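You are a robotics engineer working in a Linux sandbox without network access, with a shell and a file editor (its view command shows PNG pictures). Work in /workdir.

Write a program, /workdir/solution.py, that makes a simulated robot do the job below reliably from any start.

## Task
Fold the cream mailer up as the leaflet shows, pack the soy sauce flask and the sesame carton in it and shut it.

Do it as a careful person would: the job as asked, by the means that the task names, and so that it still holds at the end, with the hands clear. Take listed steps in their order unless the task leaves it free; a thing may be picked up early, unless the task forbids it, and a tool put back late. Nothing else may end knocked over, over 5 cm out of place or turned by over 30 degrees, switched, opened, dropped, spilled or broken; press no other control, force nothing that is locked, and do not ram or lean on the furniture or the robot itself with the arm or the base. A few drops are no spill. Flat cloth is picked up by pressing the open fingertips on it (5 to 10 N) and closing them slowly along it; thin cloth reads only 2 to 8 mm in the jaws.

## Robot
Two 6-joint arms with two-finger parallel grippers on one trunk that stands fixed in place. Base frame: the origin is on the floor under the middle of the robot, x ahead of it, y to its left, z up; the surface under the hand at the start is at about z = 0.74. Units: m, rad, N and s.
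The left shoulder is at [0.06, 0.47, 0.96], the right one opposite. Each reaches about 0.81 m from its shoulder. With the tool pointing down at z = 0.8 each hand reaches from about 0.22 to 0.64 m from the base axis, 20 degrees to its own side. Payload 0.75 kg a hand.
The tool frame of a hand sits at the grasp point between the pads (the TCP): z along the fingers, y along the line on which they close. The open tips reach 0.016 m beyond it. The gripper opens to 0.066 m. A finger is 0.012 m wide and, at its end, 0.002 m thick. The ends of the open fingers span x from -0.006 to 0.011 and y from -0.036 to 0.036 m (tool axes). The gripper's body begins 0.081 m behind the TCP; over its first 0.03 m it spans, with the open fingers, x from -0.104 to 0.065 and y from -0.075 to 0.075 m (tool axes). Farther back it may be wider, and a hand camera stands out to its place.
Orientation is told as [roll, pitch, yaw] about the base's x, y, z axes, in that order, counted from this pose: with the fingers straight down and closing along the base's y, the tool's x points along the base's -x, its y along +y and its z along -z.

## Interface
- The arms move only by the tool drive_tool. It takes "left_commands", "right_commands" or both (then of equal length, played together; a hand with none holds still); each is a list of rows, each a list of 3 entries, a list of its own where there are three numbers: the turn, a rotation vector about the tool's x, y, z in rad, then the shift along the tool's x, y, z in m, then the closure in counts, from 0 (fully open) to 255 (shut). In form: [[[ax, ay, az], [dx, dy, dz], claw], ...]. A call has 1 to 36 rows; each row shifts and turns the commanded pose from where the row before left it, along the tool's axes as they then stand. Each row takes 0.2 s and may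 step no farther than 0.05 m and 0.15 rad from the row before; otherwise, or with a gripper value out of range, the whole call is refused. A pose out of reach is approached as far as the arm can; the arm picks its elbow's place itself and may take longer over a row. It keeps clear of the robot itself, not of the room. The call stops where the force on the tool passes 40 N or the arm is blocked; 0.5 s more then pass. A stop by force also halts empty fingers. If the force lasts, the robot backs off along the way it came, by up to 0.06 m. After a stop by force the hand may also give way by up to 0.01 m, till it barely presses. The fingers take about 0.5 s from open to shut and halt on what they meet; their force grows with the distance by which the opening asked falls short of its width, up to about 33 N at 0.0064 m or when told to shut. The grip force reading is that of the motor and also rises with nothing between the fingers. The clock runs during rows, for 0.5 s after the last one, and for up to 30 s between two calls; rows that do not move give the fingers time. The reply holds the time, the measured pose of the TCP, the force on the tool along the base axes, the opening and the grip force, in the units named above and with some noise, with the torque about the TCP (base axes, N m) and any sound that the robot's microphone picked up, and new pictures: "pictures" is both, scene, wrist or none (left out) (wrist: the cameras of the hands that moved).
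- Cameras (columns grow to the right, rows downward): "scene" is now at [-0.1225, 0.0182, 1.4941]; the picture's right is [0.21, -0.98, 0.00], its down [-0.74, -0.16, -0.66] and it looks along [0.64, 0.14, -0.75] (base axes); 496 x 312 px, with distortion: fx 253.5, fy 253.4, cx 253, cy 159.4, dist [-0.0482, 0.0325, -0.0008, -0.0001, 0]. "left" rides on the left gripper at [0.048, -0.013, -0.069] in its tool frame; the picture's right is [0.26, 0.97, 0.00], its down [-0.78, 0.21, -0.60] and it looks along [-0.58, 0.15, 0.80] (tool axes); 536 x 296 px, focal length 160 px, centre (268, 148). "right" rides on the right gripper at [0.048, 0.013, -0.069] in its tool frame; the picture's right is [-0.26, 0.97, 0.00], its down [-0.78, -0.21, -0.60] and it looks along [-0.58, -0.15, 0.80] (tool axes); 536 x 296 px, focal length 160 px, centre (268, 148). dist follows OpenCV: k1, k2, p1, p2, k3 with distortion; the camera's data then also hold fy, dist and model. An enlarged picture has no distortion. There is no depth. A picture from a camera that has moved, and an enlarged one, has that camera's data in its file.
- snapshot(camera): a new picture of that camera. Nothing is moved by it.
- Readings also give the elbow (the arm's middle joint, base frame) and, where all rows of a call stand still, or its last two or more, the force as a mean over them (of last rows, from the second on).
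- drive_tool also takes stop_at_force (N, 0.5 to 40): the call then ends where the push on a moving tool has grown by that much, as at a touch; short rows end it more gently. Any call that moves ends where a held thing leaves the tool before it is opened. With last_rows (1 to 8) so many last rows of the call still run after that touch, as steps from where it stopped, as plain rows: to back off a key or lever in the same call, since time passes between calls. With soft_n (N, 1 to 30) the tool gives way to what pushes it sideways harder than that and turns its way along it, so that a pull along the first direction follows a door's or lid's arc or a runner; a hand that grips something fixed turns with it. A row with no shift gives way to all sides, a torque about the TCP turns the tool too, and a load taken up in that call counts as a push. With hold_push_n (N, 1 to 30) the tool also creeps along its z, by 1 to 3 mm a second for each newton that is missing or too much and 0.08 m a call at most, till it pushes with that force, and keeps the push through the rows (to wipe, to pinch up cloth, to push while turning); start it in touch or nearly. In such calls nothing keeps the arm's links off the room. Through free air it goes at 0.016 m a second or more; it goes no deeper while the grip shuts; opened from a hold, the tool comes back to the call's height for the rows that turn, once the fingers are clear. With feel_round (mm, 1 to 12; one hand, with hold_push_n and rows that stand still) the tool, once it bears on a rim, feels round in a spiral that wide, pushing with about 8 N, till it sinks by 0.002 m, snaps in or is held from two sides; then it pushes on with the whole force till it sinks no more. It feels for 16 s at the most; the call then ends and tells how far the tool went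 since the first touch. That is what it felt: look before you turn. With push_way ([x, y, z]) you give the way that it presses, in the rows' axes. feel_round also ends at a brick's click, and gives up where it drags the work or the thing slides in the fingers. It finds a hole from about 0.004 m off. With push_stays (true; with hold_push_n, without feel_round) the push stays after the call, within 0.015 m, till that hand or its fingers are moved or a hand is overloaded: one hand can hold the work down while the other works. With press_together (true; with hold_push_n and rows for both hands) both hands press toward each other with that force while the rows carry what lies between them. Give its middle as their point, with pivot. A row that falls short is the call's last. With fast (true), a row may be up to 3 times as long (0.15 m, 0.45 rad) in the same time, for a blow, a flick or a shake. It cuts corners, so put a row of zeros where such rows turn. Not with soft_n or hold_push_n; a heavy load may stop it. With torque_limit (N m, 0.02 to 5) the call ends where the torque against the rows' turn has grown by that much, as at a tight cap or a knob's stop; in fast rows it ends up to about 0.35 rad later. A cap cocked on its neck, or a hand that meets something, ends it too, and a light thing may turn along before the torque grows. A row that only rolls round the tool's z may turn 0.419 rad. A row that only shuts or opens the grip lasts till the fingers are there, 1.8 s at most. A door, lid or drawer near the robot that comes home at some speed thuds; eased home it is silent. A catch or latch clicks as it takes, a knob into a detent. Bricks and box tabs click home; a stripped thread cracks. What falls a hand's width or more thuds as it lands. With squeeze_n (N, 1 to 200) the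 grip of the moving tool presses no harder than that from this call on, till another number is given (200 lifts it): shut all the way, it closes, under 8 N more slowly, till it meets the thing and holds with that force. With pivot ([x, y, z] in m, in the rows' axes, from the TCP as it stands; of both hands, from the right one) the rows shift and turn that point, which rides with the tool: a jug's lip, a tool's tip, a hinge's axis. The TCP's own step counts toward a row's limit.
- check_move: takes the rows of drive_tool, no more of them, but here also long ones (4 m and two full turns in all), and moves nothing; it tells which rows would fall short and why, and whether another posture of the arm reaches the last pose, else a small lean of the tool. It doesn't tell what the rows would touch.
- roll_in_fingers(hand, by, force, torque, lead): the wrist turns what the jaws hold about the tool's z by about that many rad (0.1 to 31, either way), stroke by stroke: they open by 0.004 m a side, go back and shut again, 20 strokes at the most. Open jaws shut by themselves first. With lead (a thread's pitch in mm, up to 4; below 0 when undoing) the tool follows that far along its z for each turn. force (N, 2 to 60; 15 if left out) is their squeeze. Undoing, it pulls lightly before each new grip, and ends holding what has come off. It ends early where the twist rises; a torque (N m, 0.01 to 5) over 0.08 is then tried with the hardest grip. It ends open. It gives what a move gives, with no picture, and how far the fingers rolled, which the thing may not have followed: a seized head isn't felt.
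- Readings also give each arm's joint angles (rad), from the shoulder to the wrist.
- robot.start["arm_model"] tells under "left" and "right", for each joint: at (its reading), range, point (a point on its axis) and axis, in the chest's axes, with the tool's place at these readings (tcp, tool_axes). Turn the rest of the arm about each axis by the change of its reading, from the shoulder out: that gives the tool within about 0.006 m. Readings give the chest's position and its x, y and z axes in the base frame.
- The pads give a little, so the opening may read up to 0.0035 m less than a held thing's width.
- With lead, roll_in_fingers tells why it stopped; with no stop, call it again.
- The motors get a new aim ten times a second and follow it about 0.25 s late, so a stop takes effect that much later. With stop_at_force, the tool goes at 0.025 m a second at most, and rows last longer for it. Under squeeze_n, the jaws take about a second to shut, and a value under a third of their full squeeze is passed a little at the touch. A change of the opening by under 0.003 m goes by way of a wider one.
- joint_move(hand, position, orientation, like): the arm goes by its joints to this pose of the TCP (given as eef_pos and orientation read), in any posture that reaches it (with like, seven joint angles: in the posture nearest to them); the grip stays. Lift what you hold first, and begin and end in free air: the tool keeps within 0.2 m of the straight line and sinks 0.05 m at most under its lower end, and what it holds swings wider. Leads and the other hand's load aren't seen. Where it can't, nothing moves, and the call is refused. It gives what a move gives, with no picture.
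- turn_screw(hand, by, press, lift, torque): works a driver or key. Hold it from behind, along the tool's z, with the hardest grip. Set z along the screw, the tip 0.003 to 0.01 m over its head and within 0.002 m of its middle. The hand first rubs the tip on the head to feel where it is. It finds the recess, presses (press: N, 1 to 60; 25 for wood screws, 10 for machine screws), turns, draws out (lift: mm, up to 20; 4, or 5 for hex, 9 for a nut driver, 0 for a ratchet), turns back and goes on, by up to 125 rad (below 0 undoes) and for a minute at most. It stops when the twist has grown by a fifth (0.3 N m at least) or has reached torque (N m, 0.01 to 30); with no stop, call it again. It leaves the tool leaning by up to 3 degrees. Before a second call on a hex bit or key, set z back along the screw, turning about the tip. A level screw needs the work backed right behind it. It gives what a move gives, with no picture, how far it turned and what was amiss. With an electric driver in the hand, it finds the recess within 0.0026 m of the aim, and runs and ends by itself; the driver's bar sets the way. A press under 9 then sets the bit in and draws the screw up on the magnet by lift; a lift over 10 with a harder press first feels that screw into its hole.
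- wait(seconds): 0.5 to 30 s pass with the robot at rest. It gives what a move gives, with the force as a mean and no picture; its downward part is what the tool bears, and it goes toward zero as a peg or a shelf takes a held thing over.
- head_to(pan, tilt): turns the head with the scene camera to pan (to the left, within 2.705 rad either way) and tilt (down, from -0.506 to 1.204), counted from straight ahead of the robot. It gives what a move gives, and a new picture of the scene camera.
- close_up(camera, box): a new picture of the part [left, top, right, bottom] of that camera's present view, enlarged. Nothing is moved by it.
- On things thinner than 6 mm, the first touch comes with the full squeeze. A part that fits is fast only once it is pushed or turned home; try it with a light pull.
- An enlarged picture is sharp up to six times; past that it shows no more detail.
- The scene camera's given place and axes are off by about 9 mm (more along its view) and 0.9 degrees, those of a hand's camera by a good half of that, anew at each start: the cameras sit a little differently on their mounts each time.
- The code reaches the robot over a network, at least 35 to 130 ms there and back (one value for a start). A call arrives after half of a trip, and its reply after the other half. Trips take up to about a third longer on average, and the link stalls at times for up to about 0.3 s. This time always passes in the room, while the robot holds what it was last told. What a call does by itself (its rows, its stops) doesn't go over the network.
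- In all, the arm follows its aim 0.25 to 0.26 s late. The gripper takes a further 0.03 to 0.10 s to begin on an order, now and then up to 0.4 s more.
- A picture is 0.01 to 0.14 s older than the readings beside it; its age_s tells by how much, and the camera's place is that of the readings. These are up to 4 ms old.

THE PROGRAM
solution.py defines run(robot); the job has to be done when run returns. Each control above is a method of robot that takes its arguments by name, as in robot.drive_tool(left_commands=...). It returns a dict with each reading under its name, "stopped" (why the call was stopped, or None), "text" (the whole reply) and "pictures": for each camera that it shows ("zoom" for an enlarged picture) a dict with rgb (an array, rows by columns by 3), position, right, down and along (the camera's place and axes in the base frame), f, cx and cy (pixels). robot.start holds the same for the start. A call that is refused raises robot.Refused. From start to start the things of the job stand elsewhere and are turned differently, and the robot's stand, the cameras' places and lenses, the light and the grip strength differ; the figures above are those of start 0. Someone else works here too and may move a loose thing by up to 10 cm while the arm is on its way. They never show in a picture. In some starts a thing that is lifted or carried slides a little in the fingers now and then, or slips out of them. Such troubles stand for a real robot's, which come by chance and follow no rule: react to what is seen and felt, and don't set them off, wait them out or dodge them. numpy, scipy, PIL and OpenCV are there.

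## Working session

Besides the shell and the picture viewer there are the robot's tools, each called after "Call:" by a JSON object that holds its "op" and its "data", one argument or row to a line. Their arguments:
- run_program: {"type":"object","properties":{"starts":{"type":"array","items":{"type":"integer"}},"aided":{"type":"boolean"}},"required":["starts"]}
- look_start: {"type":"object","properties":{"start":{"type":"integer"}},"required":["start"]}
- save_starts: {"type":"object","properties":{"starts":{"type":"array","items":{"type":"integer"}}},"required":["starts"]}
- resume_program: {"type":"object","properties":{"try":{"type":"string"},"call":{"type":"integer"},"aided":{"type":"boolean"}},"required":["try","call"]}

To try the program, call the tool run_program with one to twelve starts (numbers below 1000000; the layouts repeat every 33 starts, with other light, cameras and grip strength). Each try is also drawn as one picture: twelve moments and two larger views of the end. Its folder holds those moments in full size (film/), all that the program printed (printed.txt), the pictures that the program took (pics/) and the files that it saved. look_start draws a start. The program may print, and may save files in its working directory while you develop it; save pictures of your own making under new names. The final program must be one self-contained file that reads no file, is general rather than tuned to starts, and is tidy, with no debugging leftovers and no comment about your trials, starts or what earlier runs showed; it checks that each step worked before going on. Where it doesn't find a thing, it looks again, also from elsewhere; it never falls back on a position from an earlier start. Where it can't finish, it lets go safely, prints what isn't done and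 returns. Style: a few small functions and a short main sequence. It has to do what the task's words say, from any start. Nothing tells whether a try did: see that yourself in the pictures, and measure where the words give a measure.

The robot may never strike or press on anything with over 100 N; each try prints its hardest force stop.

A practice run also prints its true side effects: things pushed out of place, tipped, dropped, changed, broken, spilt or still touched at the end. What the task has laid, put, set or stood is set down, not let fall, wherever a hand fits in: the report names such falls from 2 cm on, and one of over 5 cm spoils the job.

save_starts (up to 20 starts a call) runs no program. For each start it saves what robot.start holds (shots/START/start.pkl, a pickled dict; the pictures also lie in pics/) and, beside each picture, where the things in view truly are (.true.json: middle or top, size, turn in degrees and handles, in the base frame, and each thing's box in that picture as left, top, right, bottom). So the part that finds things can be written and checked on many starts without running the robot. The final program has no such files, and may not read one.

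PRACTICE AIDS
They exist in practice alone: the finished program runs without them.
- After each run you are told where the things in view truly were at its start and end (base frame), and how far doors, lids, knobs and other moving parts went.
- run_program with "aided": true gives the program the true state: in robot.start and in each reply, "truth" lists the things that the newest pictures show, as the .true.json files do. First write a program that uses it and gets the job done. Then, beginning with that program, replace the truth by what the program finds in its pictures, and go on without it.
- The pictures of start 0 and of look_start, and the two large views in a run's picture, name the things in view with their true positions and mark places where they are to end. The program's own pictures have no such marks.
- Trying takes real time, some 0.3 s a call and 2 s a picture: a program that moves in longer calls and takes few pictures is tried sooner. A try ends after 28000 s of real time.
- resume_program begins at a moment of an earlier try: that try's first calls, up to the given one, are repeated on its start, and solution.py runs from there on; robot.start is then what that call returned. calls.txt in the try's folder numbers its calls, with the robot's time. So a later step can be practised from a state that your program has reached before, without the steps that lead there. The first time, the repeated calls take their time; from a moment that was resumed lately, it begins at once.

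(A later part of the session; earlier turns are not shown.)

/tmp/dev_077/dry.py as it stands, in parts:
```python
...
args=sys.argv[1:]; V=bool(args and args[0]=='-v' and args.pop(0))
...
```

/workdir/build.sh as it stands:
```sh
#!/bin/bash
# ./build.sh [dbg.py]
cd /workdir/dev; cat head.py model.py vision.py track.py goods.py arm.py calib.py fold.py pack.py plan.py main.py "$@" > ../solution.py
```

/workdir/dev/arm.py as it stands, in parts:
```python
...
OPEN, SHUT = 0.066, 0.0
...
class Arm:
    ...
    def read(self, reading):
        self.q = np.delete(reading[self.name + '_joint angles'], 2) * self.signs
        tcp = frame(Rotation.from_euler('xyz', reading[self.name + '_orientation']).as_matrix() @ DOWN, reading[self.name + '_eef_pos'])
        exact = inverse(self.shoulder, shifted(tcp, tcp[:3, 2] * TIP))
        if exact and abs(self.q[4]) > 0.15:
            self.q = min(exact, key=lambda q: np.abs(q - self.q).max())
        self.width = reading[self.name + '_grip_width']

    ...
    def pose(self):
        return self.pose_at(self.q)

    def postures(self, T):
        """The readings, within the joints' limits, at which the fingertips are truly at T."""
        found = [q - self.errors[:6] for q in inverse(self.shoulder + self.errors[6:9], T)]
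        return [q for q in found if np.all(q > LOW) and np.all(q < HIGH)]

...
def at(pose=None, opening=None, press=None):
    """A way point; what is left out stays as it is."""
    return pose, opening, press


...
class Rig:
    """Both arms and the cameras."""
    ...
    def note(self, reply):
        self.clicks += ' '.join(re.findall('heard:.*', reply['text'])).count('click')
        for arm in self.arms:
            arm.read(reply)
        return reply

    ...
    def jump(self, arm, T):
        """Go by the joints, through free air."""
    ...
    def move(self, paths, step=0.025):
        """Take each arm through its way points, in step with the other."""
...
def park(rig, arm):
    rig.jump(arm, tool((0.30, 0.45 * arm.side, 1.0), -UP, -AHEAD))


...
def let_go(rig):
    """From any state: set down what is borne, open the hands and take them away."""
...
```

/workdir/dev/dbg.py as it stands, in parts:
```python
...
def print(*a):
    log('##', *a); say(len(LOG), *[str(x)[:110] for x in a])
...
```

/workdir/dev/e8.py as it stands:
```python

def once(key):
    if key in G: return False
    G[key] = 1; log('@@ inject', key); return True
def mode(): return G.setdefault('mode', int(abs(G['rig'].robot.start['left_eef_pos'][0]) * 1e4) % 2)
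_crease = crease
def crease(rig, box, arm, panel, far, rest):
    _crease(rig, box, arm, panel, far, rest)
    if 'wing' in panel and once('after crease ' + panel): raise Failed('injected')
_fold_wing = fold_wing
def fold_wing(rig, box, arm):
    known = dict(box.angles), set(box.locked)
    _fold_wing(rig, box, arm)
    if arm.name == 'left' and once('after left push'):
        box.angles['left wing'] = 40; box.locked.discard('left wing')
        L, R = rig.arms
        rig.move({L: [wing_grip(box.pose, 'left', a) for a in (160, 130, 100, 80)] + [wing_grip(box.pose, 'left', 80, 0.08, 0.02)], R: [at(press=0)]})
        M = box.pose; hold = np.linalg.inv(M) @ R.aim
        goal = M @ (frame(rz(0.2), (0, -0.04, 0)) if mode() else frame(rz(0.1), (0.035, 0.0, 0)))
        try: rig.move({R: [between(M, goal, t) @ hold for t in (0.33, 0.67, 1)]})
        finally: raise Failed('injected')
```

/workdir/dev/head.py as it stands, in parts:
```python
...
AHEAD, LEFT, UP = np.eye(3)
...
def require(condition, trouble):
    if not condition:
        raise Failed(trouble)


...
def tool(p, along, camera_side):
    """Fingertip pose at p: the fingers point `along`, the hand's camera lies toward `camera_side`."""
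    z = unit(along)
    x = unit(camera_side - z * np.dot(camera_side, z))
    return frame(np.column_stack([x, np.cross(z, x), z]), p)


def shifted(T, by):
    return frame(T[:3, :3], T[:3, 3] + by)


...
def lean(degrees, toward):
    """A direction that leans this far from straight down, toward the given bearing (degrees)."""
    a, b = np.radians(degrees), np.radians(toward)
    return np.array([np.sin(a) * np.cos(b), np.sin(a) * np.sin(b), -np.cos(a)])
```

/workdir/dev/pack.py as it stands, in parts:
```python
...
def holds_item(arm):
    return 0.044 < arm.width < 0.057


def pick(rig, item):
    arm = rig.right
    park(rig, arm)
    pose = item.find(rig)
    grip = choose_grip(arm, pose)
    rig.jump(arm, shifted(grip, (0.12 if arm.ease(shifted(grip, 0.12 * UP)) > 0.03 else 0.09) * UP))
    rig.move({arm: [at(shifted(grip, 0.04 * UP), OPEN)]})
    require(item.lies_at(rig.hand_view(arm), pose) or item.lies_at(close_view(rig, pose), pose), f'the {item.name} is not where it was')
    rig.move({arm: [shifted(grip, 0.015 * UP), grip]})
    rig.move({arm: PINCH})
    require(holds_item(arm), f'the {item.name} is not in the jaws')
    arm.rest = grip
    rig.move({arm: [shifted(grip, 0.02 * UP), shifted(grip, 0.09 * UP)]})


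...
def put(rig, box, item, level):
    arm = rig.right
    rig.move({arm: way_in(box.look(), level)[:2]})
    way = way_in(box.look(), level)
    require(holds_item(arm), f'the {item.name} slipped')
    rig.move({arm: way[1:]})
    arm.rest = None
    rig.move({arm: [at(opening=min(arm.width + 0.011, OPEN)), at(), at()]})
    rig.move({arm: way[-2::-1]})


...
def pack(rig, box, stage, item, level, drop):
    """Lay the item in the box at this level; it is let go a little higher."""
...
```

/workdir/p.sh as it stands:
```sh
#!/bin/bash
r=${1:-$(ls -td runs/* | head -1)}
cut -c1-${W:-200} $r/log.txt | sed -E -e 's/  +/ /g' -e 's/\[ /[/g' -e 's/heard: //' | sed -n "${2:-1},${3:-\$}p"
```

```bash
cd /workdir && python3 - <<'EOF'
p='dev/pack.py'; s=open(p).read()
old='''    rig.move({arm: [shifted(grip, 0.02 * UP), shifted(grip, 0.09 * UP)]})
'''
assert old in s
s=s.replace(old,old+'''    require(holds_item(arm), f'the {item.name} slipped')
''')
open(p,'w').write(s)
EOF
rm -rf /tmp/dev_080; cp -r dev /tmp/dev_080; ./build.sh dbg.py e8.py
```

```text
(no output)
```

Call:
{"op": "run_program", "data": {
  "starts": [18,7],
  "aided": true
}}

```text
start 18: the program ran to its end; ended at 727 s after 404 calls; force stops 0; side effects: none; picture: runs/081_start18/film.png
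truly, at the start (base frame, m): cream mailer middle [0.337, 0.267, 0.741], turned -102.0 degrees; soy sauce flask middle [0.431, -0.107, 0.759], turned 165.0 degrees; cream mailer inside top [0.341, 0.266, 0.743], turned -102.0 degrees; sesame carton middle [0.347, -0.084, 0.758], turned 158.0 degrees; cream mailer right inner wall middle [0.293, 0.066, 0.741], turned to 0.0 degrees (shut 90.0, open 0.0); cream mailer right wall top middle [0.301, 0.102, 0.741], turned to 0.0 degrees (shut 90.0, open 0.0); yellow board middle [0.39, -0.093, 0.744], turned 162.0 degrees; cream mailer front wall middle [0.247, 0.286, 0.741], turned to 0.0 degrees (shut 90.0, open 0.0); cream mailer left outer wall middle [0.365, 0.396, 0.741], turned to -0.0 degrees (shut 90.0, open 0.0); cream mailer right outer wall middle [0.309, 0.138, 0.741], turned to -0.0 degrees (shut 90.0, open 0.0); cream mailer left front ear middle [0.273, 0.405, 0.741], turned to -0.0 degrees (shut 90.0, open 0.0); cream mailer back wall middle [0.427, 0.247, 0.741], turned to -0.0 degrees (shut 90.0, open 0.0); cream mailer left wall top middle [0.372, 0.432, 0.741], turned to 0.0 degrees (shut 90.0, open 0.0); cream mailer left back ear middle [0.451, 0.366, 0.741], turned to 0.0 degrees (shut 90.0, open 0.0); cream mailer right back ear middle [0.4, 0.129, 0.741], turned to 0.0 degrees (shut 90.0, open 0.0); cream mailer right front ear middle [0.222, 0.168, 0.741], turned to -0.0 degrees (shut 90.0, open 0.0)
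truly, at the end (base frame, m): cream mailer middle [0.305, 0.158, 0.741], turned -70.0 degrees; soy sauce flask middle [0.307, 0.164, 0.754], turned -162.0 degrees; cream mailer inside top [0.309, 0.16, 0.743], turned -70.0 degrees; sesame carton middle [0.312, 0.162, 0.775], turned -165.0 degrees; cream mailer left wall top middle [0.272, 0.248, 0.809], turned to 88.0 degrees (shut 90.0, open 0.0); cream mailer left back ear middle [0.302, 0.259, 0.773], turned to 89.5 degrees (shut 90.0, open 0.0); cream mailer left outer wall middle [0.271, 0.251, 0.775], turned to 89.6 degrees (shut 90.0, open 0.0); cream mailer left inner wall middle [0.273, 0.244, 0.776], turned to 91.4 degrees (shut 90.0, open 0.0); cream mailer left lid wing middle [0.278, 0.235, 0.782], turned to 102.1 degrees (shut 90.0, open 0.0); cream mailer left front ear middle [0.239, 0.235, 0.776], turned to 89.5 degrees (shut 90.0, open 0.0); cream mailer lid middle [0.305, 0.159, 0.806], turned to 91.2 degrees (shut 90.0, open 0.0); cream mailer back wall middle [0.36, 0.179, 0.775], turned to 91.1 degrees (shut 90.0, open 0.0); cream mailer tuck flap middle [0.252, 0.139, 0.774], turned to 88.3 degrees (shut 90.0, open 0.0); cream mailer front wall middle [0.247, 0.137, 0.775], turned to 85.1 degrees (shut 90.0, open 0.0); cream mailer right wall top middle [0.338, 0.069, 0.808], turned to 93.2 degrees (shut 90.0, open 0.0); cream mailer right lid wing middle [0.334, 0.083, 0.782], turned to 103.2 degrees (shut 90.0, open 0.0)
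truly, parts that move: cream mailer right inner wall turns from 90 (shut) to 0 (open) degrees: 0 at the start, 0 to 101.2 on the way, 86.1 at the end; cream mailer right wall top turns from 90 (shut) to 0 (open) degrees: 0 at the start, -0.5 to 96.8 on the way, 93.2 at the end; cream mailer front wall turns from 90 (shut) to 0 (open) degrees: 0 at the start, 0 to 144.8 on the way, 85.1 at the end; cream mailer left outer wall turns from 90 (shut) to 0 (open) degrees: -0 at the start, -0 to 90.4 on the way, 89.6 at the end; cream mailer right outer wall turns from 90 (shut) to 0 (open) degrees: -0 at the start, -0.4 to 90.4 on the way, 89.6 at the end; cream mailer left front ear turns from 90 (shut) to 0 (open) degrees: -0 at the start, -17.6 to 156.8 on the way, 89.5 at the end; cream mailer back wall turns from 90 (shut) to 0 (open) degrees: -0 at the start, -0 to 145.4 on the way, 91.1 at the end; cream mailer left wall top turns from 90 (shut) to 0 (open) degrees: 0 at the start, -0.2 to 95.9 on the way, 88 at the end
87 fold_wings_and_flap: injected
101 fold_wings_and_flap: injected
105 fold_wings_and_flap: injected

start 7: the program ran to its end; ended at 703 s after 385 calls; force stops 0; side effects: none; picture: runs/081_start7/film.png
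truly, at the start (base frame, m): cream mailer middle [0.321, 0.211, 0.741], turned -107.0 degrees; soy sauce flask middle [0.392, -0.279, 0.759], turned -145.0 degrees; cream mailer inside top [0.325, 0.21, 0.743], turned -107.0 degrees; sesame carton middle [0.32, -0.327, 0.758], turned -152.0 degrees; cream mailer right outer wall middle [0.281, 0.085, 0.741], turned to -0.0 degrees (shut 90.0, open 0.0); cream mailer back wall middle [0.409, 0.184, 0.741], turned to -0.0 degrees (shut 90.0, open 0.0); cream mailer front wall middle [0.233, 0.239, 0.741], turned to 0.0 degrees (shut 90.0, open 0.0); cream mailer right back ear middle [0.372, 0.068, 0.741], turned to 0.0 degrees (shut 90.0, open 0.0); cream mailer right inner wall middle [0.26, 0.016, 0.741], turned to 0.0 degrees (shut 90.0, open 0.0); cream mailer right wall top middle [0.27, 0.05, 0.741], turned to 0.0 degrees (shut 90.0, open 0.0); cream mailer right front ear middle [0.198, 0.123, 0.741], turned to -0.0 degrees (shut 90.0, open 0.0); cream mailer left outer wall middle [0.36, 0.337, 0.741], turned to -0.0 degrees (shut 90.0, open 0.0); cream mailer lid middle [0.496, 0.157, 0.741], turned to -0.0 degrees (shut 90.0, open 0.0); cream mailer left back ear middle [0.444, 0.3, 0.741], turned to 0.0 degrees (shut 90.0, open 0.0); cream mailer right lid wing middle [0.463, 0.05, 0.741], turned to 0.0 degrees (shut 90.0, open 0.0); cream mailer left front ear middle [0.27, 0.354, 0.741], turned to -0.0 degrees (shut 90.0, open 0.0)
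truly, at the end (base frame, m): cream mailer middle [0.341, 0.151, 0.741], turned -68.0 degrees; soy sauce flask middle [0.342, 0.154, 0.754], turned 22.0 degrees; cream mailer inside top [0.345, 0.152, 0.743], turned -68.0 degrees; sesame carton middle [0.346, 0.156, 0.775], turned -158.0 degrees; cream mailer left wall top middle [0.306, 0.239, 0.809], turned to 80.9 degrees (shut 90.0, open 0.0); yellow board middle [0.355, -0.3, 0.744], turned -148.0 degrees; cream mailer left back ear middle [0.335, 0.251, 0.773], turned to 89.5 degrees (shut 90.0, open 0.0); cream mailer left outer wall middle [0.304, 0.242, 0.775], turned to 89.7 degrees (shut 90.0, open 0.0); cream mailer left inner wall middle [0.307, 0.236, 0.777], turned to 98.4 degrees (shut 90.0, open 0.0); cream mailer left lid wing middle [0.311, 0.227, 0.782], turned to 102.1 degrees (shut 90.0, open 0.0); cream mailer left front ear middle [0.272, 0.226, 0.776], turned to 89.5 degrees (shut 90.0, open 0.0); cream mailer lid middle [0.341, 0.151, 0.806], turned to 91.2 degrees (shut 90.0, open 0.0); cream mailer back wall middle [0.395, 0.173, 0.775], turned to 91.1 degrees (shut 90.0, open 0.0); cream mailer tuck flap middle [0.289, 0.13, 0.774], turned to 88.3 degrees (shut 90.0, open 0.0); cream mailer front wall middle [0.283, 0.128, 0.775], turned to 84.4 degrees (shut 90.0, open 0.0); teal t-shirt middle [0.637, -0.335, 0.781]
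truly, parts that move: cream mailer right outer wall turns from 90 (shut) to 0 (open) degrees: -0 at the start, -0.1 to 90.4 on the way, 89.6 at the end; cream mailer back wall turns from 90 (shut) to 0 (open) degrees: -0 at the start, -0 to 147 on the way, 91.1 at the end; cream mailer front wall turns from 90 (shut) to 0 (open) degrees: 0 at the start, -0.1 to 145.9 on the way, 84.4 at the end; cream mailer right back ear turns from 90 (shut) to 0 (open) degrees: 0 at the start, -25.9 to 147.5 on the way, 89.5 at the end; cream mailer right inner wall turns from 90 (shut) to 0 (open) degrees: 0 at the start, -0.4 to 108.4 on the way, 90 at the end; cream mailer right wall top turns from 90 (shut) to 0 (open) degrees: 0 at the start, -0.6 to 96.9 on the way, 89.4 at the end; cream mailer right front ear turns from 90 (shut) to 0 (open) degrees: -0 at the start, -22.1 to 147.1 on the way, 89.5 at the end; cream mailer left outer wall turns from 90 (shut) to 0 (open) degrees: -0 at the start, -0 to 90.3 on the way, 89.7 at the end
80 fold_wings_and_flap: injected
94 fold_wings_and_flap: injected
98 fold_wings_and_flap: injected
```

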